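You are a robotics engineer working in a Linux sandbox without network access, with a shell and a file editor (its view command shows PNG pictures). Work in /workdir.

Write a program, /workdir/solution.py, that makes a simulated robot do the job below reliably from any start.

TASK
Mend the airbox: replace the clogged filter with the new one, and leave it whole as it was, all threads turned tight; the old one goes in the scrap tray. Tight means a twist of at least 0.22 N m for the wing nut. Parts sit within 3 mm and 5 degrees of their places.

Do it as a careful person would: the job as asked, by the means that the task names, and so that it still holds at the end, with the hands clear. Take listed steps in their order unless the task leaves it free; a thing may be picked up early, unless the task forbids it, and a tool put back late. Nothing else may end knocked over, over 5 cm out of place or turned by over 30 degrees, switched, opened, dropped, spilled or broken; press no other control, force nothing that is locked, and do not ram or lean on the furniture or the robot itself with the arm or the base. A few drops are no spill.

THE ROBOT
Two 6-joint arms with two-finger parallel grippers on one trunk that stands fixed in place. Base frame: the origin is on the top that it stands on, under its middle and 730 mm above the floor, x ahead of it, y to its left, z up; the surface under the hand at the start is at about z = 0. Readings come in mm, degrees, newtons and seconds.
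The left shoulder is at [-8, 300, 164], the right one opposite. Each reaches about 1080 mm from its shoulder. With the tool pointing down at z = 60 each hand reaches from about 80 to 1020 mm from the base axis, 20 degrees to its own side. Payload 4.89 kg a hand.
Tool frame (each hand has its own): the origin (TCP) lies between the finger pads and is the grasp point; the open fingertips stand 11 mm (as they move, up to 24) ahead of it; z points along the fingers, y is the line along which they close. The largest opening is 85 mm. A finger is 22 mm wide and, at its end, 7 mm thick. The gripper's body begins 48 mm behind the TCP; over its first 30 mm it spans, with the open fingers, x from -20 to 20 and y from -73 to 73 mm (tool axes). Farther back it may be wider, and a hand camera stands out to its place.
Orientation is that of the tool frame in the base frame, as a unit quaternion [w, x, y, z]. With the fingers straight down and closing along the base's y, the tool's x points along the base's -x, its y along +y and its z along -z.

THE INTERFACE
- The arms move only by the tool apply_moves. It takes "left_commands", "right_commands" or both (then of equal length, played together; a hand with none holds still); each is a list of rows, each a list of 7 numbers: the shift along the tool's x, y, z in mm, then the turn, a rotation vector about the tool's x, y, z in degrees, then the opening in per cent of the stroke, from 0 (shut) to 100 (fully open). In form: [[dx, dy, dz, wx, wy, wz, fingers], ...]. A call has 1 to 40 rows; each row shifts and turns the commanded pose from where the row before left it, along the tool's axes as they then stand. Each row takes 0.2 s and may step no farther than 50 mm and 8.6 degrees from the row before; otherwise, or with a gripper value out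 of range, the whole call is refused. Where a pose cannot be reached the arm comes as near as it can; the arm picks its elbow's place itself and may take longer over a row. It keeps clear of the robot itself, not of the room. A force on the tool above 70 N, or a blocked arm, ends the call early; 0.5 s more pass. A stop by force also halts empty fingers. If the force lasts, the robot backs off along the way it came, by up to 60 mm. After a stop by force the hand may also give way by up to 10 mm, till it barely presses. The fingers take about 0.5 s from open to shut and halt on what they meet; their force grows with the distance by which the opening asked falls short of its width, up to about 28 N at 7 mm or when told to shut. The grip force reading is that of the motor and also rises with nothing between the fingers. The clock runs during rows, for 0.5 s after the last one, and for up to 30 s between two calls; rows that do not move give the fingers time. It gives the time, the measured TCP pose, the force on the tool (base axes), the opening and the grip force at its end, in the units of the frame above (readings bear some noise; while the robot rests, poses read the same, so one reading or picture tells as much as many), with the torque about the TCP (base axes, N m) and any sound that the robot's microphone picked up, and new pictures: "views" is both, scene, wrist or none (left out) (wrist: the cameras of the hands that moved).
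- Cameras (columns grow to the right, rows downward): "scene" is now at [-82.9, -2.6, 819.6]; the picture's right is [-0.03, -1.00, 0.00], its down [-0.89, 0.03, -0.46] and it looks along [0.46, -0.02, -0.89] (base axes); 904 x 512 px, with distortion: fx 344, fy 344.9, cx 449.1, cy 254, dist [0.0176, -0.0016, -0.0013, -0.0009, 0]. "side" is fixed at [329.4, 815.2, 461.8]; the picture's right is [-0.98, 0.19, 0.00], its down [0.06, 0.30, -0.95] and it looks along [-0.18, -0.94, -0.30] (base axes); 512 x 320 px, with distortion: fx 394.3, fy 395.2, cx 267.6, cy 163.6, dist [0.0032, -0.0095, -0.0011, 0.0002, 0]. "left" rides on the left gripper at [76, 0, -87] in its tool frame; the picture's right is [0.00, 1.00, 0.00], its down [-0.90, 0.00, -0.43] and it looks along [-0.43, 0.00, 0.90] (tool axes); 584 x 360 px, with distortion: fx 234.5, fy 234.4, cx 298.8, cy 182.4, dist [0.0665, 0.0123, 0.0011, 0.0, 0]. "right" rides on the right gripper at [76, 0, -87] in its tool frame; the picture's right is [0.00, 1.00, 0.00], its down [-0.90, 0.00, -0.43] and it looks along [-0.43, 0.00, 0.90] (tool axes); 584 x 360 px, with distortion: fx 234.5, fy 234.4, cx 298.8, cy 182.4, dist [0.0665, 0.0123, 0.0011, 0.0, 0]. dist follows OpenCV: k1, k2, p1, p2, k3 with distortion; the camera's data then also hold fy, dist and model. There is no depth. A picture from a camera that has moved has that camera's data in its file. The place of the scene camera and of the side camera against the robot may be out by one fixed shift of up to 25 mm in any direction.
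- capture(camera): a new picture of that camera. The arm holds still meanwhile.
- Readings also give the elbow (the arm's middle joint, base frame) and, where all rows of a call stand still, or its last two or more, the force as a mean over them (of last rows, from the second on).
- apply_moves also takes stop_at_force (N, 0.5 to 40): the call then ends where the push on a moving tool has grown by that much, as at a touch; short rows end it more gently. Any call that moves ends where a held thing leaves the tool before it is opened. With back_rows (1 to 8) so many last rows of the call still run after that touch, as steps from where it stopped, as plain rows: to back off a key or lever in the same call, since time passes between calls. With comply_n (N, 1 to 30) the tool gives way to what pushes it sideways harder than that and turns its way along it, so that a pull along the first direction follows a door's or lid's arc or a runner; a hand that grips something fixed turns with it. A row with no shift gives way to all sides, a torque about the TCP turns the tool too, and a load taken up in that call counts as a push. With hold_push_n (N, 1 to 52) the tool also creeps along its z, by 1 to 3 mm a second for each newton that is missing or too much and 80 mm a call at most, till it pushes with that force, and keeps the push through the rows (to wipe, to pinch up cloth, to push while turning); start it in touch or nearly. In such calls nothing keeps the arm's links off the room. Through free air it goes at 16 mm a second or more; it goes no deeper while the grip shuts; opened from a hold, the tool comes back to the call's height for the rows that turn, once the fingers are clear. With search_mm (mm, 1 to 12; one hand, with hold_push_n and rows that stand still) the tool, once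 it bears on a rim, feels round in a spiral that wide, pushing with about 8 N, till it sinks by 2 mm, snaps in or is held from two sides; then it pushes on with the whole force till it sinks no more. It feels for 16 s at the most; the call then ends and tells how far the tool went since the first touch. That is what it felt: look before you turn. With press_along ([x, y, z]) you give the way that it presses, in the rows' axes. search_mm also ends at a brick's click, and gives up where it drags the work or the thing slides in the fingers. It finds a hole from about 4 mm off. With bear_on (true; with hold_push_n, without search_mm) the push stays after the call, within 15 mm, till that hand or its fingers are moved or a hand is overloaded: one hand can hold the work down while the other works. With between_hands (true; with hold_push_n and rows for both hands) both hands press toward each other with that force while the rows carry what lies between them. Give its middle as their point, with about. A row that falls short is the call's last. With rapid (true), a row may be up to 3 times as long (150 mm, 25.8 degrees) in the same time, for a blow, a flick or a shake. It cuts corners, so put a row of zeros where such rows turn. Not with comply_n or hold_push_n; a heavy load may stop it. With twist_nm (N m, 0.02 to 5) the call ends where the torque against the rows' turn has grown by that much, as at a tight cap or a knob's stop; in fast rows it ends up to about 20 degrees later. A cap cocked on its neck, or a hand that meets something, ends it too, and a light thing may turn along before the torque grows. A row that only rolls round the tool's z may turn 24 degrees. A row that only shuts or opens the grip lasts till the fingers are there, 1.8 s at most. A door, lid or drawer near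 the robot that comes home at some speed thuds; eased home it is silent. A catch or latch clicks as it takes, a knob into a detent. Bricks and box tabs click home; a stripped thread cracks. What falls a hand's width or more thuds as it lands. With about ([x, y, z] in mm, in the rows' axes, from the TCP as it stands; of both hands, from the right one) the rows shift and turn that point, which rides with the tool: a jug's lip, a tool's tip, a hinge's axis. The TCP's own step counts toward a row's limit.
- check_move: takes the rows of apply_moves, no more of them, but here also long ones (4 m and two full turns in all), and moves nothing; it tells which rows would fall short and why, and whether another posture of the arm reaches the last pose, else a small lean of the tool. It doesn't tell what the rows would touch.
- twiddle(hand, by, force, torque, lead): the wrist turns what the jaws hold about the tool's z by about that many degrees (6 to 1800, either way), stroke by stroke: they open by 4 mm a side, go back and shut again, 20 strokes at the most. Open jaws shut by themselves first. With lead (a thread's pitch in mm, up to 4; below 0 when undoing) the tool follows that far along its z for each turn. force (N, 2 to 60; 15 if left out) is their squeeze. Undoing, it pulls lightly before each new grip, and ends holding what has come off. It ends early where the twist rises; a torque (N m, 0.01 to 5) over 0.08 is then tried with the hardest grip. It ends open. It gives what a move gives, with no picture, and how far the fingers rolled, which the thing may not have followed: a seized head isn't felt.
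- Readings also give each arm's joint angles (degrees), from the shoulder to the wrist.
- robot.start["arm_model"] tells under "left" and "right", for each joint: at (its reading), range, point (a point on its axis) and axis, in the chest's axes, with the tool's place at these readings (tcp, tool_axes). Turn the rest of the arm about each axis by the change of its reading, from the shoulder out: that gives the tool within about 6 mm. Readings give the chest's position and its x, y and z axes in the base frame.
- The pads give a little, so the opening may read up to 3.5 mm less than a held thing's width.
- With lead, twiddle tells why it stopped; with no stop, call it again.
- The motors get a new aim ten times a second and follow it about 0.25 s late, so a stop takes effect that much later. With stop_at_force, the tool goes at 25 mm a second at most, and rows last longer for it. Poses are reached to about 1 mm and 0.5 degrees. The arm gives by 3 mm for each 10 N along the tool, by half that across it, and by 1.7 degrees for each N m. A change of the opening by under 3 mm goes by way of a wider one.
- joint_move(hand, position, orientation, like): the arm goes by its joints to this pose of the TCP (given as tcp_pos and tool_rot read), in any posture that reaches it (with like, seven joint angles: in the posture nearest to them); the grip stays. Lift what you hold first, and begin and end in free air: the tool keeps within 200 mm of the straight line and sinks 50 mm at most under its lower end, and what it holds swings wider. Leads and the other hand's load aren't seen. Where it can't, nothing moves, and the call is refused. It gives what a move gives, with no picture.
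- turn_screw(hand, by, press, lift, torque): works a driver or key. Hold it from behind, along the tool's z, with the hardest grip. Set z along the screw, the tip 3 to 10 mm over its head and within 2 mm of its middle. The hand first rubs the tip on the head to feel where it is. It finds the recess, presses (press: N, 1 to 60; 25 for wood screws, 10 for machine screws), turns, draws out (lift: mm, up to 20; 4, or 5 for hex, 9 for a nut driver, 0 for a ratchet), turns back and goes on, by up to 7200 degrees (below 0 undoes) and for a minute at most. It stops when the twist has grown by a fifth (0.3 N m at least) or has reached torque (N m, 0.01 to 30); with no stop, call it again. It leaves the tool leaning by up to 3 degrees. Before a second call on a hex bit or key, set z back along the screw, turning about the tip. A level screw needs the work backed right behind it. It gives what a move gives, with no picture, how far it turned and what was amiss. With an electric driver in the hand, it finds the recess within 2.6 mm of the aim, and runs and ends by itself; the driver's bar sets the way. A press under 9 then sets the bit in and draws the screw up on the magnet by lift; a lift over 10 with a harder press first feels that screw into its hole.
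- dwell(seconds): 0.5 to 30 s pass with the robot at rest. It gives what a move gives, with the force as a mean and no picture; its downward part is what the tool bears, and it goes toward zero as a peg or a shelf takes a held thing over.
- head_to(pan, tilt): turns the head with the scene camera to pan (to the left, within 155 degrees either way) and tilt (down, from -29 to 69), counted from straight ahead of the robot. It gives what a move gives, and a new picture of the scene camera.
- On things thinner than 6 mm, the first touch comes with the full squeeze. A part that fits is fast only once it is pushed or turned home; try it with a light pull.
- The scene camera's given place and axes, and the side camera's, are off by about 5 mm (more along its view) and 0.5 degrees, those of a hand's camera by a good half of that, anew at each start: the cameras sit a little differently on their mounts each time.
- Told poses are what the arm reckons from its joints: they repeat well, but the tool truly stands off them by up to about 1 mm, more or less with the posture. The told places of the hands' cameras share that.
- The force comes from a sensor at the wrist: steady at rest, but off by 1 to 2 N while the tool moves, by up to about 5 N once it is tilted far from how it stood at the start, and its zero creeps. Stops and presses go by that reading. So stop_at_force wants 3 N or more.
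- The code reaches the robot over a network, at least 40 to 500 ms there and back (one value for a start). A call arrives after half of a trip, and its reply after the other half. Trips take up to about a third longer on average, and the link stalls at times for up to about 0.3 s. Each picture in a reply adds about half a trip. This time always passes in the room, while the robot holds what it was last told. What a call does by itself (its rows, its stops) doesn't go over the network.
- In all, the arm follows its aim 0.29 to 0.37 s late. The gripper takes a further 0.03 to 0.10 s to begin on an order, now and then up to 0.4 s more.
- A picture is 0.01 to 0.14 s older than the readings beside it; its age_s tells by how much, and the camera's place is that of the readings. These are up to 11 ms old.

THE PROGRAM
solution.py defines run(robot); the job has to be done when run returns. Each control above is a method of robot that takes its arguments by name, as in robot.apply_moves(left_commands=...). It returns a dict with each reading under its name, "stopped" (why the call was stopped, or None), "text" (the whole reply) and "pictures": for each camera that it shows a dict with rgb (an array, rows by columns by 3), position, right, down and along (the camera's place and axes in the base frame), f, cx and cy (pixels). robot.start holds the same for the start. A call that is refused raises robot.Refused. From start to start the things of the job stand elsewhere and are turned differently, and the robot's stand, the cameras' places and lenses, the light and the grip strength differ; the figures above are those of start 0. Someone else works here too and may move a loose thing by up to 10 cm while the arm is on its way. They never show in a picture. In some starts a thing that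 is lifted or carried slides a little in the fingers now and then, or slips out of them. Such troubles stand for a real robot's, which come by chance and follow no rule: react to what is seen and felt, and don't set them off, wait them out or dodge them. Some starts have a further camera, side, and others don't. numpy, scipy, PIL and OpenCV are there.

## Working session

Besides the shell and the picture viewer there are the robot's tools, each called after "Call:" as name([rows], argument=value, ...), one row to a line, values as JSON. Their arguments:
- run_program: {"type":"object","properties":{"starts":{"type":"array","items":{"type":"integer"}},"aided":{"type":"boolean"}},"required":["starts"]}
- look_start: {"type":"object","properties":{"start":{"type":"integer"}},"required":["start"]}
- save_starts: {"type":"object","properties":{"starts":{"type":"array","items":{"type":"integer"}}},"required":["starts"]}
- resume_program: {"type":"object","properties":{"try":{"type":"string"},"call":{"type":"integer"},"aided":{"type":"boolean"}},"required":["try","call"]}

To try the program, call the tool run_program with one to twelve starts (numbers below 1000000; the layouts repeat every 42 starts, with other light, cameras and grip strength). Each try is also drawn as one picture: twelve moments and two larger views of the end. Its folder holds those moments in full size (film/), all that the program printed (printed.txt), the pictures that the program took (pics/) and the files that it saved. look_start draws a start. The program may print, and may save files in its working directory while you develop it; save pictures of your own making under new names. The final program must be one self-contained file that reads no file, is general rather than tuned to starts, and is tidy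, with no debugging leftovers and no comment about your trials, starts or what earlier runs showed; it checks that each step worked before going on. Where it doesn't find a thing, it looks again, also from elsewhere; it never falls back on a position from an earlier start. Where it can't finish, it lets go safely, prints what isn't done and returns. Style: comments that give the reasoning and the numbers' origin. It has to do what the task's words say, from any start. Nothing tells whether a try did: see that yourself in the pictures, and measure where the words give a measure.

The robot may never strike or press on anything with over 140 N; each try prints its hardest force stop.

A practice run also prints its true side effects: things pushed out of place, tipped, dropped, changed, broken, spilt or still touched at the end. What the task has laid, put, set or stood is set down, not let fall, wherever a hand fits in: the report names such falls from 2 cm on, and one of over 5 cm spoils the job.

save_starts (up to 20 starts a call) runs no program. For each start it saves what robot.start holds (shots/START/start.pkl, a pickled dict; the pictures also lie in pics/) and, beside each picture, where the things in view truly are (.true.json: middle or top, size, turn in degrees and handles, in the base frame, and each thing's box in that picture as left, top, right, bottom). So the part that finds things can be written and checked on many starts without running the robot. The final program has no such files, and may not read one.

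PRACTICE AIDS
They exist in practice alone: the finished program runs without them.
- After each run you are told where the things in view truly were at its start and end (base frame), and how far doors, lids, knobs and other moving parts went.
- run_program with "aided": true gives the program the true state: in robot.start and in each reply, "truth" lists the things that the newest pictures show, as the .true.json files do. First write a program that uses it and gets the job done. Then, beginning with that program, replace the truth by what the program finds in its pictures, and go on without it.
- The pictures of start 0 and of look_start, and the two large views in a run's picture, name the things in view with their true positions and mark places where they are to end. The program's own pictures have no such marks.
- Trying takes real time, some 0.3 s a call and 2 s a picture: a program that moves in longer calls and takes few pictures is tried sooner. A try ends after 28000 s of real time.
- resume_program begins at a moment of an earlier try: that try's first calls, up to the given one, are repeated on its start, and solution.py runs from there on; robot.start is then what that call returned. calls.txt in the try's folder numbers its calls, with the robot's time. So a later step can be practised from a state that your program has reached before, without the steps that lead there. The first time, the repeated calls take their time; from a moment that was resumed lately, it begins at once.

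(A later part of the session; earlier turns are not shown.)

```bash
cd /workdir && sed -n 520,640p src/f_job.py; cat src/a_head.py src/d_parts.py src/d0_shapes.py
```

```text
        arm = self.arm
        arm.set_fingers(AROUND_WINGS)
        arm.spin(roll - arm.roll)
        arm.settle(self.over_stud(z, roll))
        self.shut_on_hub()

    def is_on_thread(self):
        """Pull 2.5 mm, which is some 5 N if the nut holds; a free nut comes along."""
        arm, before = self.arm, self.arm.pose.p[2]
        arm.shift(raised(arm.aim, 2.5), rest=3)
        held = arm.pose.p[2] - before < 0.9
        if held:
            arm.shift(raised(arm.aim, -2.0))
        return held

    def unscrew(self):
        """Undo the nut and lift it off."""
        arm, nut = self.arm, self.nut
        pinch = pinch_pose(nut.pinch, 0, 0)
        z = min(max(nut.pose.p[2], COVER_TOP), STUD_TOP) + pinch.p[2]
        roll = wrap(posture(arm.side, compose(nut.pose, pinch)).roll + 80, 180) - 80
        arm.opening = AROUND_WINGS
        arm.travel(self.over_stud(z + 30, roll), self.obstacles())
        arm.settle(self.over_stud(z + 25, roll))
        if arm.feel(self.over_stud(z, roll), 4.0, 5.0):
            raise Trouble("the fingers met something on their way down")
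        arm.settle(self.over_stud(z, roll))
        self.shut_on_hub()
        if self.is_on_thread():            # one that only sits on the stud's tip would jam if it were turned
            self.run_off(z, STUD_TOP + pinch.p[2])
        self.hold(nut, inverse(pinch))
        arm.shift(raised(arm.aim, OVER_STUD + 5 - self.held_at().p[2]))

    def run_off(self, z, top):
        """Half turns till the nut is free, while the hand rises from z to `top`. They also show the stud's axis."""
        arm, middles = self.arm, []
        for stroke in range(16):           # the stud stands out by 5 turns
            start = arm.pose.p
            arm.spin(90 - arm.roll, rest=3)
            if stroke:
                middles.append((start + arm.pose.p) / 2)
                self.stud = np.mean(middles[-5:], axis=0)
            if not self.is_on_thread():
                arm.spin(75, rise=1.5)     # the thread's last turn still hooks it till then
                if not arm.feel(raised(arm.aim, 10), 1.0, 4.0):
                    break
                arm.spin(-75)
            z = min(z + PITCH / 2, top)
            self.grip_anew(z, -90)
        else:
            raise Trouble("it does not come off")
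        for part in self.stack():
            part.pose = Pose(at_height(self.stud, part.pose.p[2]), part.pose.R)

    def screw_on(self, nut):
        """Start the nut on the thread, run it down in half turns and tighten it."""
        arm, hub = self.arm, nut.pinch
        reach = pinch_pose(hub, 0, 0).p[2]

        def at(z, astray=0.0):
            """The hand upright and wound up for a stroke, with the nut's foot on the stud's axis."""
            over = self.over_stud(z, 90)
            return Pose(over.p - over.R @ (self.grip.p + [astray, 0, 0]), over.R)
        if self.grip.R[2, 2] > -0.99 or abs(arm.width - hub.width) > 2.5:
            raise Trouble("it needs a better grip")
        if not self.carry(nut, compose(at(STUD_TOP), self.grip), 28.0):
            raise Trouble("it cannot be brought over the stud")
        # The stud draws it in from 1.5 mm off. Along the pads it may have slid farther than that.
        for astray in (0.0, 1.8, -1.8):
            arm.spin(90 - arm.roll)
            if abs(arm.width - hub.width) > 2.5:
                raise Trouble("it needs a better grip")
            arm.settle(at(STUD_TOP + 8, astray))
            if not arm.feel(at(STUD_TOP - 6, astray), 0.3):
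                raise Trouble("it missed the stud")
            arm.shift(raised(arm.aim, -0.7))   # 2 N, to keep it on the thread's start
            arm.spin(-180, rest=3)
            if self.is_on_thread():
                break
            arm.shift(raised(arm.aim, 6))
        else:
            raise Trouble("it does not take the thread")
        self.hold(nut, None)
        for stroke in range(1, 16):
            self.grip_anew(max(STUD_TOP - PITCH / 2 * (stroke + 1), COVER_TOP) + reach, 90)
            slack = arm.twist
            if not arm.spin(-180, step=15, twist_nm=0.12):
                break
        if stroke < 7:                         # of the 9 that bring it down on the cover
            raise Trouble("it binds before it is down")
        # The twist rises by 0.016 N m a degree.
        while arm.twist - slack < TIGHT and arm.roll > 6 - ROLL_LIMIT:
            arm.spin(-5, rest=3)
        if arm.twist - slack < TIGHT:
            raise Trouble("it does not get tight")
        arm.set_fingers(AROUND_WINGS)
        arm.shift(raised(arm.aim, 100))
        nut.pose = upright(self.stud, nut.seat_z)


def run(robot):
    job = Job(robot)
    steps = job.steps()
    for index, (_, step) in enumerate(steps):
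        try:
            step()
        except Trouble as trouble:
            print(f"Stopped: {trouble}. Not done: " + "; ".join(name for name, _ in steps[index:]))
            return
    print("The airbox is mended.")
"""Change the airbox filter.

The arm on the scrap tray's side does the work; the other one folds out of its way.
Order: wing nut off, cover off, clogged filter into the tray, new filter on, cover on,
wing nut on and tight. Lengths are in mm, angles in degrees, forces in N, all in the
base frame, whose z = 0 is the table top.
"""
import math
from collections import namedtuple
from contextlib import suppress
from itertools import islice, product

import cv2
import numpy as np
from scipy.spatial.transform import Rotation

UP = np.array([0.0, 0.0, 1.0])

# The parts' measured sizes.
SEAT_Z = 78.0                      # floor of the dish on which filter and cover stand
STUD_TOP, PITCH = 169.0, 1.0       # the M6 stud through them
COVER_R, COVER_H, WALL = 44.0, 86.0, 3.0
BOSS_R, BOSS_H = 19.0, 14.0        # the knob on the cover: the cover itself is too wide to grip
FILTER_R, FILTER_H = 28.0, 66.0
HOLE_R = 3.8                       # of the holes in cover and filter
NUT_R, NUT_H, HUB_H = 19.0, 19.0, 10.0
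PLATE_SIZE = (170.0, 110.0, 6.0)   # the airbox's base, centred on the stud
TRAY_SIZE, TRAY_FLOOR = (160.0, 130.0, 30.0), 4.0
LEAFLET_SIZE, LEAFLET_RUN = (420.0, 193.0, 265.0), 152.0     # its page slopes back by the run
COVER_TOP = SEAT_Z + COVER_H


class Trouble(Exception):
    """A step failed."""


class Slipped(Trouble):
    """The held part left the fingers."""




# ---------------------------------------------------------------------------- the loose parts

PAD = 11.0                         # half a finger's width

FALLEN, OVERTURNED = 40.0, 125.0   # tilts: it no longer rocks back onto its foot; its foot faces up

# A way to pinch a part: the headings and leans that the hand may have against it, the part's width there,
# how high over its foot the fingertips end, how far past its axis if they come from the side, and how far
# beside that axis they meet.
Pinch = namedtuple("Pinch", "yaws leans width tip_z past beside", defaults=[0.0])
ANYHOW = Pinch(range(0, 360, 15), (-12, 0, 12, 24, 45), 2 * NUT_R, 3.5, 0.0)     # only to move the nut, however it lies


class Part:
    """Its frame has the origin under its foot, z along its axis and, for the nut, x along the wings."""

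    def __init__(self, name, shape, radius, height, seat_z, roof, pinches, rests, lean=None):
        self.name, self.shape, self.radius, self.height = name, shape, radius, height
        self.pinch, self.fallen_pinch, self.overturned_pinch = pinches
        # It comes to rest at certain tilts about its x axis, each with yaws that look different.
        self.attitudes = [turn(UP, yaw) @ turn(level(0), tilt) for tilt, yaws in rests for yaw in yaws]
        self.seat_z = seat_z       # of its foot, in the whole airbox
        self.roof = roof           # how far up inside it the stud meets its hole
        self.lean = lean           # the hand's lean that its next step wants, if any
        self.pose = None           # where it stands; None while it is held or not found
        self.misses = 0            # how often things went wrong since it was last gripped

    def pinch_at(self, pose):
        tilt = tilt_of(pose)
        return self.pinch if tilt < FALLEN else self.fallen_pinch if tilt < OVERTURNED else self.overturned_pinch

    def obstacle(self):
        return drum(self.pose, self.radius, self.height)

    def outline(self):
        """Balls that fill it, in its own frame."""
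        size = min(9.0, self.height / 2)
        return np.array([[*((self.radius - size + 2) * level(h) + z * UP), size]
                         for h in range(0, 360, 45) for z in np.linspace(size, self.height - size, 3)])


def pinch_pose(pinch, yaw, lean):
    """The tool in the part's frame. The more it leans, the more it grips with the pads' low corners."""
    R = pointing_down(yaw, lean)
    share, sine = min(1.0, abs(lean) / 45.0), math.sin(math.radians(lean))
    corner = (pinch.tip_z + PAD * (1 - share) * abs(sine)) * UP - pinch.past * share * sine * level(yaw)
    return Pose(corner - R @ [math.copysign(PAD * share, lean), pinch.beside, fingertip(pinch.width)], R)


def new_parts():
    """Nut, cover, clogged filter and new filter."""
    slight, any_lean = range(-24, 25, 12), range(-120, 121, 15)
    hub = Pinch((0, 180), slight, 12.4, 2.5, 3.0)
    wing_tips = Pinch((90, 270), (-90,), 2 * NUT_R, -3.5, 0.7)     # the pads' rear corners stay 2 mm over the table
    boss = Pinch(range(0, 360, 45), slight, 2 * BOSS_R, COVER_H - BOSS_H + 1, 7.0)     # square to its facets
    rim = Pinch(range(0, 360, 15), (-135, 135), WALL, -3.0, 22.0, COVER_R - WALL)      # one finger goes 12 mm into it
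    cap = Pinch(range(0, 360, 15), slight, 2 * FILTER_R, FILTER_H - 30, 9.0)
    caps = cap, cap._replace(leans=any_lean), cap._replace(leans=any_lean)
    rolling = [(0, [0]), (90, range(0, 360, 30)), (180, [0])]
    return (Part("wing nut", nut_shape(), NUT_R, NUT_H, COVER_TOP, 0.0, (hub, wing_tips, wing_tips),
                 [(0, range(0, 180, 20)), (112, range(0, 360, 20))], 0),
            Part("cover", cover_shape(), COVER_R, COVER_H, SEAT_Z, 78.0, (boss, boss._replace(leans=any_lean), rim),
                 rolling + [(142, range(0, 360, 30))]),
            Part("clogged filter", filter_shape(BROWN, BLACK), FILTER_R, FILTER_H, SEAT_Z, 64.5, caps, rolling, 12),
            Part("new filter", filter_shape(ORANGE, YELLOW), FILTER_R, FILTER_H, SEAT_Z, 64.5, caps, rolling))


# ---------------------------------------------------------------------------- what the things look like

def loft(loops, colours, step):
    """Skin closed loops of points, from the underside's middle outward and upward.

    Gives faces (middle, normal times area, colour) and edges (middle, span, and for each
    of the two faces that meet there its number).
    """
    rings, bands = [loops[0]], []
    for first, last, colour in zip(loops, loops[1:], colours):
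        count = math.ceil(np.linalg.norm(last - first, axis=1).max() / step)
        rings += list(np.linspace(first, last, count + 1)[1:])
        bands += [colour] * count
    a = np.array(rings)
    b = np.roll(a, -1, axis=1)
    number = np.arange(a[1:, :, 0].size).reshape(a[1:, :, 0].shape)
    faces = ((a[:-1] + a[1:] + b[:-1] + b[1:]) / 4, np.cross(b[1:] - a[:-1], a[1:] - b[:-1]) / 2)
    round_it = ((a + b)[1:-1] / 2, (b - a)[1:-1], np.stack([number[:-1], number[1:]], -1))
    along_it = ((b[:-1] + b[1:]) / 2, b[1:] - b[:-1], np.stack([number, np.roll(number, -1, axis=1)], -1))
    return (*(x.reshape(-1, 3) for x in faces), np.repeat(bands, a.shape[1]),
            *(np.vstack([x.reshape(-1, x.shape[-1]) for x in pair]) for pair in zip(round_it, along_it)))


def lathe(profile, step, sides=48):
    """Loft (radius, z, colour up to the next) round the z axis."""
    circle = np.array([level(360 * k / sides) for k in range(sides)])
    return loft([r * circle + z * UP for r, z, _ in profile], [colour for *_, colour in profile], step)


def slab(outline, across, colour, step):
    """A flat piece with this outline, anticlockwise round `across`, which is its thickness."""
    corners = np.array(outline, float)
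    rim = np.vstack([np.linspace(a, b, math.ceil(np.linalg.norm(b - a) / step), endpoint=False)
                     for a, b in zip(corners, np.roll(corners, -1, axis=0))])
    core, half = np.broadcast_to(rim.mean(axis=0), rim.shape), np.array(across) / 2
    return loft([core - half, rim - half, rim + half, core + half], [colour] * 3, step)


class Shape:
    """A coloured surface to compare with pictures."""

    def __init__(self, *pieces):
        offsets = np.cumsum([0] + [len(piece[0]) for piece in pieces])
        middles, areas, colours, self.edges, self.spans = (np.concatenate([piece[k] for piece in pieces])
                                                           for k in range(5))
        pairs = np.vstack([piece[5] + offset for piece, offset in zip(pieces, offsets)])
        size = np.linalg.norm(areas, axis=1)
        normals = areas / size[:, None]
        # Spots spread evenly by area; the golden ratio spreads any first few of them evenly too.
        spots = np.searchsorted(np.cumsum(size), np.arange(0.5, 400) * 0.618034 % 1 * size.sum())
        self.spots, self.normals, self.colours = middles[spots], normals[spots], colours[spots]
        self.flanks, self.edge_colours = normals[pairs], colours[pairs[:, 0]]
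        self.crease = ((self.flanks[:, 0] * self.flanks[:, 1]).sum(axis=1) < 0.8) | (np.diff(colours[pairs])[:, 0] != 0)
        self.ridge = (np.diff(middles[pairs], axis=1)[:, 0] * self.flanks[:, 0]).sum(axis=1) < 1e-6
        self.middle = (middles.min(axis=0) + middles.max(axis=0)) / 2
        self.size = np.ptp(middles, axis=0).max()

    def middle_at(self, pose):
        return pose.p + pose.R @ self.middle

    def rest_height(self, R):
        """How high its middle is when it touches the table with these axes."""
        return -((self.edges - self.middle) @ R[2]).min()


RED, ORANGE, YELLOW, BROWN, BLACK, HOLLOW, BLUE, PAPER, TABLE, METAL = range(10)


def cover_shape():
    shoulder = [(COVER_R - 8 + 8 * math.cos(a), COVER_H - BOSS_H - 12 + 12 * math.sin(a), RED)
                for a in np.linspace(0, math.pi / 2, 6)]
    return Shape(lathe([(0, 0, RED), (COVER_R - 0.3, 0, RED), *shoulder, (BOSS_R, COVER_H - BOSS_H, RED),
                        (BOSS_R, COVER_H - 0.6, RED), (HOLE_R, COVER_H - 0.3, BLACK), (0, COVER_H, BLACK)], 6))


def filter_shape(caps, pleats):
    r, h, paper = FILTER_R, FILTER_H, FILTER_R - 1.4       # the caps are 7 mm thick; the lower one is a ring
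    return Shape(lathe([(0, 0, HOLLOW), (15, 0, caps), (r, 0, caps), (r, 7, caps), (paper, 9, pleats),
                        (paper, h - 7, caps), (r, h - 7, caps), (r, h, caps), (HOLE_R, h, BLACK), (0, h, BLACK)], 6))


def nut_shape():
    wing = [(6.5, 2.5), (17.6, 11.2), (19, 14.5), (17.8, 17.8), (14.5, 19), (11.2, 17.6), (4.5, 9.5)]
    return Shape(lathe([(0, 0, BLACK), (3.2, 0, METAL), (7, 0, METAL), (6, HUB_H, METAL), (3.2, HUB_H, BLACK),
                        (0, HUB_H, BLACK)], 2.5, 20),
                 *(slab([(s * x, 0, z) for x, z in wing], [0, -3.5 * s, 0], METAL, 2.5) for s in (1, -1)))


def tray_shape():
    (length, width, height), corner = TRAY_SIZE, 12.0

    def loop(inset, z):
        arcs = [np.array([[sx * (length / 2 - corner), sy * (width / 2 - corner), z] + (corner - inset) * level(h + k)
                          for k in (0, 30, 60, 90)])
                for h, sx, sy in ((0, 1, 1), (90, -1, 1), (180, -1, -1), (270, 1, -1))]
        return np.vstack([piece for arc, following in zip(arcs, arcs[1:] + arcs[:1])
                          for piece in (arc, np.linspace(arc[-1], following[0], 12)[1:-1])])
    floor = loop(5, TRAY_FLOOR)
    return Shape(loft([loop(0, 0), loop(0, height), loop(4, height), floor, floor * UP], [BLUE] * 4, 12))


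def leaflet_shape():
    x, y, z = np.array(LEAFLET_SIZE) / [2, 2, 1]
    back = LEAFLET_RUN - y
    return Shape(slab([(-x, -y, 0), (x, -y, 0), (x, back, z), (-x, back, z)], [0, -2.6, 1.5], PAPER, 30))
```

```bash
cd /workdir && cat src/b_geom.py src/c_arm.py
```

```text
# ---------------------------------------------------------------------------- geometry

Pose = namedtuple("Pose", "p R")   # a place, and axes as the columns of R


def unit(v):
    return v / np.linalg.norm(v)


def wrap(angle, period=360.0):
    return (angle + period / 2) % period - period / 2


def level(heading):
    """The horizontal unit vector with this heading."""
    return np.array([math.cos(math.radians(heading)), math.sin(math.radians(heading)), 0.0])


def heading_of(v):
    return math.degrees(math.atan2(v[1], v[0]))


def turn(axis, angle):
    return Rotation.from_rotvec(np.asarray(axis, float) * angle, degrees=True).as_matrix()


def angle_between(R, S):
    return math.degrees(math.acos(np.clip((np.sum(R * S) - 1) / 2, -1, 1)))


def eased(count):
    """Steps from 0 (left out) to 1, half as long at the ends and half again as long midway."""
    t = np.arange(1, count + 1) / max(count, 1)
    return t - 0.5 * np.sin(2 * np.pi * t) / (2 * np.pi)


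def at_height(xy, z):
    return np.array([xy[0], xy[1], z], float)


def apart(a, b):
    """Distance as seen from above."""
    return math.hypot(a[0] - b[0], a[1] - b[1])


def pointing_down(yaw, lean=0.0):
    """Tool axes with the camera's side facing `yaw` and the wrist leant that way by `lean`."""
    x = level(yaw)
    R = np.column_stack([x, np.cross(-UP, x), -UP])
    return turn(R[:, 1], -lean) @ R


def compose(a, b):
    return Pose(a.p + a.R @ b.p, a.R @ b.R)


def inverse(pose):
    return Pose(-pose.p @ pose.R, pose.R.T)


def between(a, b, t):
    spin = Rotation.from_matrix(b.R @ a.R.T).as_rotvec(degrees=True)
    return Pose(a.p + t * (b.p - a.p), turn(spin, t) @ a.R)


def upright(xy, z=0.0, yaw=0.0):
    return Pose(at_height(xy, z), turn(UP, yaw))


def tilt_of(pose):
    """The angle between its z axis and the vertical."""
    return math.degrees(math.acos(np.clip(pose.R[2, 2], -1, 1)))


def raised(pose, dz):
    return Pose(pose.p + dz * UP, pose.R)


def backed_off(pose, distance):
    return Pose(pose.p - distance * pose.R[:, 2], pose.R)


# Obstacles are functions that give the distance of each of some points.

def beyond(excess):
    """Distance from a solid, given how far each point lies outside each pair of its faces."""
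    return np.linalg.norm(np.maximum(excess, 0), axis=0) + np.minimum(np.max(excess, axis=0), 0)


def drum(foot, radius, height):
    def distance(P):
        x, y, z = ((P - foot.p) @ foot.R).T
        return beyond([np.hypot(x, y) - radius, np.abs(z - height / 2) - height / 2])
    return distance


def box(foot, size):
    half = np.array(size) / 2
    return lambda P: beyond((np.abs((P - foot.p) @ foot.R - half * UP) - half).T)


def walls(foot, size):
    """Only the rim of a box, which is 5 mm thick."""
    outer, inner = box(foot, size), box(raised(foot, -500), (size[0] - 10, size[1] - 10, 1000))
    return lambda P: np.maximum(outer(P), -inner(P))


def lectern(foot):
    """The leaflet: a box cut off along its sloping page, which faces its -y."""
    whole, normal = box(foot, LEAFLET_SIZE), unit(np.array([0, -LEAFLET_SIZE[2], LEAFLET_RUN]))
    return lambda P: np.maximum(whole(P), ((P - foot.p) @ foot.R + [0, LEAFLET_SIZE[1] / 2, 0]) @ normal)


def balls(chain):
    return lambda P: (np.linalg.norm(P[:, None] - chain[:, :3], axis=2) - chain[:, 3]).min(axis=1)


def rod(a, b, radius):
    """A capsule as a chain of balls (rows of x, y, z, radius)."""
    count = 2 + int(np.linalg.norm(np.subtract(b, a)) / (0.7 * radius))
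    return np.column_stack([np.linspace(a, b, count), np.full(count, radius)])


# The robot's links, from robot.start["arm_model"]; both arms are alike but mirrored.
MIRROR = {"left": -1.0, "right": 1.0}
SHOULDER = {side: np.array([60.0, -420.0 * m, 164.0]) for side, m in MIRROR.items()}
UPPER_ARM, FOREARM, WRIST_LINK, WRIST_TO_TCP = 425.0, 392.0, 100.0, 242.0
UPPER_ARM_OFFSET, FOREARM_OFFSET, TOOL_OFFSET = 138.0, 7.0, 134.0   # inward of the base axis
ROLL_LIMIT = 171.0                 # the last joint's 175, less a margin
# The head's mast: foot, bracket, pole and head, a little larger than they look.
MAST = np.vstack([rod([0, 0, 0], [0, 0, 50], 55), rod([-70, 0, 105], [45, 0, 105], 32),
                  rod([0, 0, 100], [-160, 0, 720], 28), [[-140, 0, 810, 110]]])

Posture = namedtuple("Posture", "heading inward elbow knuckle wrist roll")


def fingertip(width):
    """How far the tips lead the TCP: 57 mm links swing them from 11 (open) to 24 mm (shut)."""
    return 24.0 - 57.15 + math.sqrt(57.15 ** 2 - (width / 2 - 6.0) ** 2)


def wrist_frame(side, p, axis):
    """The arm's heading, its inward normal and the wrist link's direction for a tool axis."""
    m = MIRROR[side]
    reach = p - WRIST_TO_TCP * axis - SHOULDER[side]
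    swing = math.asin(TOOL_OFFSET / max(math.hypot(reach[0], reach[1]), TOOL_OFFSET))
    heading = heading_of(reach) - m * math.degrees(swing)
    inward = level(heading + 90.0 * m)
    return heading, inward, m * np.cross(axis, inward)


def posture(side, pose):
    """Where the joints are for a tool pose (elbow up, as the arms start); None if out of reach."""
    axis, shoulder = pose.R[:, 2], SHOULDER[side]
    wrist = pose.p - WRIST_TO_TCP * axis
    heading, inward, link = wrist_frame(side, pose.p, axis)
    if apart(wrist, shoulder) < TOOL_OFFSET + 20 or np.linalg.norm(link) < 0.4:
        return None                # next to the base axis' or the wrist's singularity
    link = unit(link)
    knuckle = wrist - WRIST_LINK * link
    out, up = (knuckle - shoulder) @ level(heading), knuckle[2] - shoulder[2]
    span = math.hypot(out, up)
    if not 135.0 < span < 808.0:   # the elbow stays 3 degrees off folded and 17 off straight
        return None
    lift = math.atan2(out, up) - math.acos((UPPER_ARM ** 2 + span ** 2 - FOREARM ** 2) / (2 * UPPER_ARM * span))
    elbow = shoulder + UPPER_ARM * (math.sin(lift) * level(heading) + math.cos(lift) * UP)
    x = pose.R[:, 0]
    roll = math.degrees(math.atan2(np.cross(link, x) @ axis, -link @ x))
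    return Posture(heading, inward, elbow, knuckle, wrist, roll)


def rolled_to(side, p, axis, roll):
    """The pose with this tool axis in which the last joint stands at `roll`."""
    x = turn(-axis, roll) @ -unit(wrist_frame(side, p, axis)[2])
    return Pose(p, np.column_stack([x, np.cross(axis, x), axis]))


def base_balls(side, joints):
    """The arm from its foot to the elbow; the radii are those of its housings."""
    shoulder, n = SHOULDER[side], joints.inward
    return np.vstack([rod(at_height(shoulder, 0), shoulder + 10 * UP, 64), [[*shoulder[:2], 0, 78]],
                      rod(shoulder, shoulder + 150 * n, 64),
                      rod(shoulder + UPPER_ARM_OFFSET * n, joints.elbow + UPPER_ARM_OFFSET * n, 54),
                      rod(joints.elbow + 150 * n, joints.elbow, 64)])


def forearm_balls(joints):
    """The forearm, and the wrist's joints."""
    n = joints.inward
    end = joints.knuckle + (FOREARM_OFFSET - TOOL_OFFSET) * n
    return (rod(joints.elbow + FOREARM_OFFSET * n, end, 45),
            np.vstack([rod(end - 15 * n, joints.knuckle, 45), rod(joints.knuckle, joints.wrist, 45)]))


def hand_balls(width):
    """Wrist, gripper, camera and fingers in the tool frame, at this opening."""
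    parts = [rod([0, 0, -WRIST_TO_TCP - 15], [0, 0, -105], 41), rod([50, 0, -115], [84, 0, -100], 29),
             [[0, 0, -72, 24]]]
    tip = fingertip(width)
    for s in (1, -1):
        y = s * (width / 2 + 4)
        parts += [rod([6, y, tip - 6], [6, y, tip - 35], 6), rod([-6, y, tip - 6], [-6, y, tip - 35], 6),
                  rod([0, y + 8 * s, tip - 42], [0, s * (45 + 0.1 * width), -65], 17)]
    return np.vstack(parts)


def carried(pose, chain):
    """Balls given in the tool frame, in the base frame."""
    return np.column_stack([pose.p + chain[:, :3] @ pose.R.T, chain[:, 3]])


def gap(chain, obstacles):
    return min((obstacle(chain[:, :3]) - chain[:, 3]).min() for obstacle in obstacles)


# ---------------------------------------------------------------------------- moving an arm

STROKE = 85.0                      # the full opening
EMPTY = 1.5                        # the fingers shut farther than this on nothing; a wing is 3.5 thick
CEILING = 450.0                    # at this height the held cover passes over everything on the table
ROOM = 18.0                        # clearance wanted on the way: things are known to about 5 mm
GUARD = 35.0                       # the robot's own guard keeps its links this far apart
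ASIDE = [np.zeros(3)] + [size * level(heading) for size in (60, 130) for heading in range(0, 360, 45)]


class Arm:
    """One arm. The robot adds each row to its commanded pose, so that pose is kept as `aim`."""

    def __init__(self, robot, side):
        self.robot, self.side = robot, side
        self.reply = robot.start
        self.aim = self.pose
        self.opening = min(self.width, STROKE)
        self.load = np.zeros((0, 4))        # what it holds, as balls in the tool frame

    def read(self, name):
        return self.reply[f"{self.side}_{name}"]

    @property
    def pose(self):
        w, x, y, z = self.read("tool_rot")
        return Pose(np.array(self.read("tcp_pos"), float), Rotation.from_quat([x, y, z, w]).as_matrix())

    @property
    def width(self):
        return self.read("grip_width")

    @property
    def force(self):
        return np.array(self.reply.get(f"{self.side}_mean force") or self.read("wrist_force"), float)

    @property
    def twist(self):
        return self.read("moment")[2]

    @property
    def roll(self):
        return -MIRROR[self.side] * self.read("joint angles")[6]

    @property
    def downward(self):
        """In the axes of the next row."""
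        return (-UP @ self.aim.R).tolist()

    def commands(self, path):
        percent = min(100.0, 100.0 * self.opening / STROKE)
        rows = [[*(a.R.T @ (b.p - a.p)), *Rotation.from_matrix(a.R.T @ b.R).as_rotvec(degrees=True), percent]
                for a, b in zip([self.aim, *path], path)]
        return {f"{self.side}_commands": np.round(rows, 4).tolist()}

    def accepts(self, path):
        """Whether the robot's own guard would let the arm through these poses."""
        sample = path[::-math.ceil(len(path) / 40)][::-1]
        return "fall short" not in self.robot.check_move(**self.commands(sample))["text"]

    def follow(self, path, rest=0, **options):
        """Go through the poses, one a row, and rest for some rows. True if nothing stopped it."""
        path = list(path)
        path += [path[-1] if path else self.aim] * rest
        for first in range(0, len(path), 40):
            start, part = self.aim, path[first:first + 40]
            try:
                self.reply = self.robot.apply_moves(**self.commands(part), **options)
            except self.robot.Refused as refusal:
                raise Trouble(f"the robot refused a move: {refusal}") from refusal
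            self.aim = part[-1]
            stop = self.reply["stopped"] or ("out of reach" if "out of reach" in self.reply["text"] else "")
            if "row's line" in stop:        # the aim was cut back along the straight way
                way = unit(self.aim.p - start.p + 1e-9)
                self.aim = Pose(start.p + way * ((self.pose.p - start.p) @ way), self.aim.R)
            elif stop or "hold_push_n" in options:
                self.aim = self.pose
            if "left the tool" in stop or len(self.load) and self.width < EMPTY:
                raise Slipped("it slipped out of the fingers")
            if stop:
                return False
        return True

    def go(self, path, rest=0):
        if not self.follow(path, rest):
            raise Trouble(f"the {self.side} arm did not get to {np.round(path[-1].p)}")

    def line(self, goal, step):
        """Poses on the straight way from the aim to `goal`."""
        start = self.aim
        count = math.ceil(max(np.linalg.norm(goal.p - start.p) / step, angle_between(start.R, goal.R) / 8.0, 1e-6))
        return [between(start, goal, t) for t in np.arange(1, count + 1) / count]

    def shift(self, goal, step=15.0, rest=0):
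        self.go(self.line(goal, step), rest)

    def feel(self, goal, step, force=3.0):
        """Go straight toward `goal` till something is touched. True if it was.

        The stop comes 0.3 s late and the arm gives 3 mm for 10 N, so each mm of `step`
        adds some 5 N to the touch.
        """
        touched = not self.follow(self.line(goal, step), stop_at_force=force)
        if touched and "blocked" in (self.reply["stopped"] or "blocked"):
            raise Trouble(f"the {self.side} arm cannot reach {np.round(goal.p)}")
        return touched

    def settle(self, goal, within=0.45):
        """Shift to `goal` in free air, and see to it that the tool really gets there."""
        self.shift(goal, rest=1)
        for _ in range(4):
            if (apart(self.pose.p, goal.p) < within and abs(self.pose.p[2] - goal.p[2]) < 1.0
                    and angle_between(self.pose.R, goal.R) < 0.6):
                return
            # Most of the error is a standing offset. The joints stick within 0.7 mm: step off and come back.
            self.aim = between(self.aim, self.pose, 0.7)
            self.follow([backed_off(goal, 1.5), goal], rest=1)

    def set_fingers(self, opening):
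        self.opening = opening
        self.follow([], rest=4)             # they take 0.5 s and may start 0.5 s late

    def spin(self, angle, rise=0.0, step=22.5, rest=0, **options):
        """Roll about the vertical, anticlockwise from above, and rise meanwhile."""
        if rise:
            step = min(step, 8.5)           # only a pure roll may take 24 degrees a row
        start, count = self.aim, math.ceil(abs(angle) / step)
        return self.follow([Pose(start.p + rise * t * UP, turn(UP, angle * t) @ start.R)
                            for t in np.arange(1, count + 1) / count], rest, **options)

    def as_obstacle(self, pose=None):
        pose = pose or self.aim
        joints = posture(self.side, pose)
        chain = np.vstack([base_balls(self.side, joints), *forearm_balls(joints),
                           carried(pose, hand_balls(self.width))])
        return balls(chain + [0, 0, 0, GUARD - ROOM])

    def clearance(self, pose, obstacles, width=None, load=None):
        """The least gap between the arm at `pose` and the obstacles, the table or itself."""
        joints = posture(self.side, pose)
        if joints is None or abs(joints.roll) > ROLL_LIMIT + 2:
            return -1000.0
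        width = max(self.opening, self.width) if width is None else width
        hand = carried(pose, np.vstack([hand_balls(width), self.load if load is None else load]))
        base, (forearm, wrist) = base_balls(self.side, joints), forearm_balls(joints)
        # Only fingers and load may near the table; the forearm's end reaches 75 mm under the knuckle.
        bulky = np.vstack([wrist, hand[hand[:, 3] > 20], [[*joints.knuckle, 85]]])
        own = gap(np.vstack([wrist, hand]), [balls(base)]) - (GUARD - ROOM)
        return min(gap(np.vstack([base, forearm, wrist, hand]), obstacles), own,
                   3 * (bulky[:, 2] - bulky[:, 3]).min())      # the table's height is known that much better

    def routes(self, start, goal, obstacles, ceiling=CEILING):
        """The free ways up, across and down, the lowest and most direct first."""
        # A tight start or goal may be as tight on the way from or to it, but nothing more.
        rooms = [min(ROOM, self.clearance(end, obstacles) - 2) for end in (start, goal)]
        if rooms[1] < 0:
            return

        def is_clear(path, room):
            return all(self.clearance(pose, obstacles) >= room for pose in path)

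        def climb(end, other, room, height):
            """From one end to the crossing height, after a step aside if something hangs over it."""
            for aside in sorted(ASIDE, key=lambda step: 1.5 * np.linalg.norm(step) + apart(end.p + step, other.p)):
                foot, top = Pose(end.p + aside, end.R), Pose(at_height(end.p + aside, max(end.p[2], height)), end.R)
                path = [end] + self.sweep(end, foot) + self.sweep(foot, top)
                if is_clear(path, room):
                    return path
            return None
        heights = np.arange(min(max(start.p[2], goal.p[2]), ceiling), ceiling + 1, 30.0)
        climbs = {}
        for height, via in sorted(product(heights, ASIDE), key=lambda way: way[0] + np.linalg.norm(way[1])):
            if height not in climbs:
                climbs[height] = climb(start, goal, rooms[0], height), climb(goal, start, rooms[1], height)
            up, down = climbs[height]
            across = self.sweep(up[-1], down[-1], via) if up and down else None
            if across is not None and is_clear(across, max(min(rooms), 0)):
                yield up[1:] + across + down[-2::-1] or [goal]

    def sweep(self, first, last, bulge=ASIDE[0]):
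        """Poses on the way from one pose to another, which may bulge sideways; eased at both ends.

        The last joint's angle is what is blended, so that it never meets its limit.
        """
        length = np.linalg.norm(last.p - first.p) + np.linalg.norm(bulge)
        if np.allclose(first.R, last.R, atol=1e-6):
            return [Pose(first.p + t * (last.p - first.p) + 4 * t * (1 - t) * bulge, first.R)
                    for t in eased(math.ceil(length / 28.0 - 1e-3))]
        rolls = posture(self.side, first).roll, posture(self.side, last).roll
        count = math.ceil(length / 28.0 + 1e-3)
        while True:
            path = [rolled_to(self.side, first.p + t * (last.p - first.p) + 4 * t * (1 - t) * bulge,
                              unit(first.R[:, 2] + t * (last.R[:, 2] - first.R[:, 2])),
                              rolls[0] + t * (rolls[1] - rolls[0])) for t in eased(count)]
            worst = max(angle_between(a.R, b.R) for a, b in zip([first, *path], path))
            if worst < 8.4:
                return path
            if count > 80:
                return None
            count = math.ceil(count * worst / 8.3)

    def try_travel(self, goal, obstacles, then=()):
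        """Take the first free way that the robot would go, and on through the poses in `then`."""
        for path in islice(self.routes(self.aim, goal, obstacles), 4):
            if self.accepts(path + list(then)):
                self.go(path)
                return True
        return False

    def travel(self, goal, obstacles):
        if not self.try_travel(goal, obstacles):
            raise Trouble(f"the {self.side} arm has no free way to {np.round(goal.p)}")

    def folded(self, heading):
        """Bolt upright, camera inward: nothing then stands out much farther than the shoulder does."""
        p = SHOULDER[self.side] + 100 * level(heading) + TOOL_OFFSET * level(heading + 90 * MIRROR[self.side])
        return rolled_to(self.side, at_height(p, 725.0), -UP, 0.0)
```

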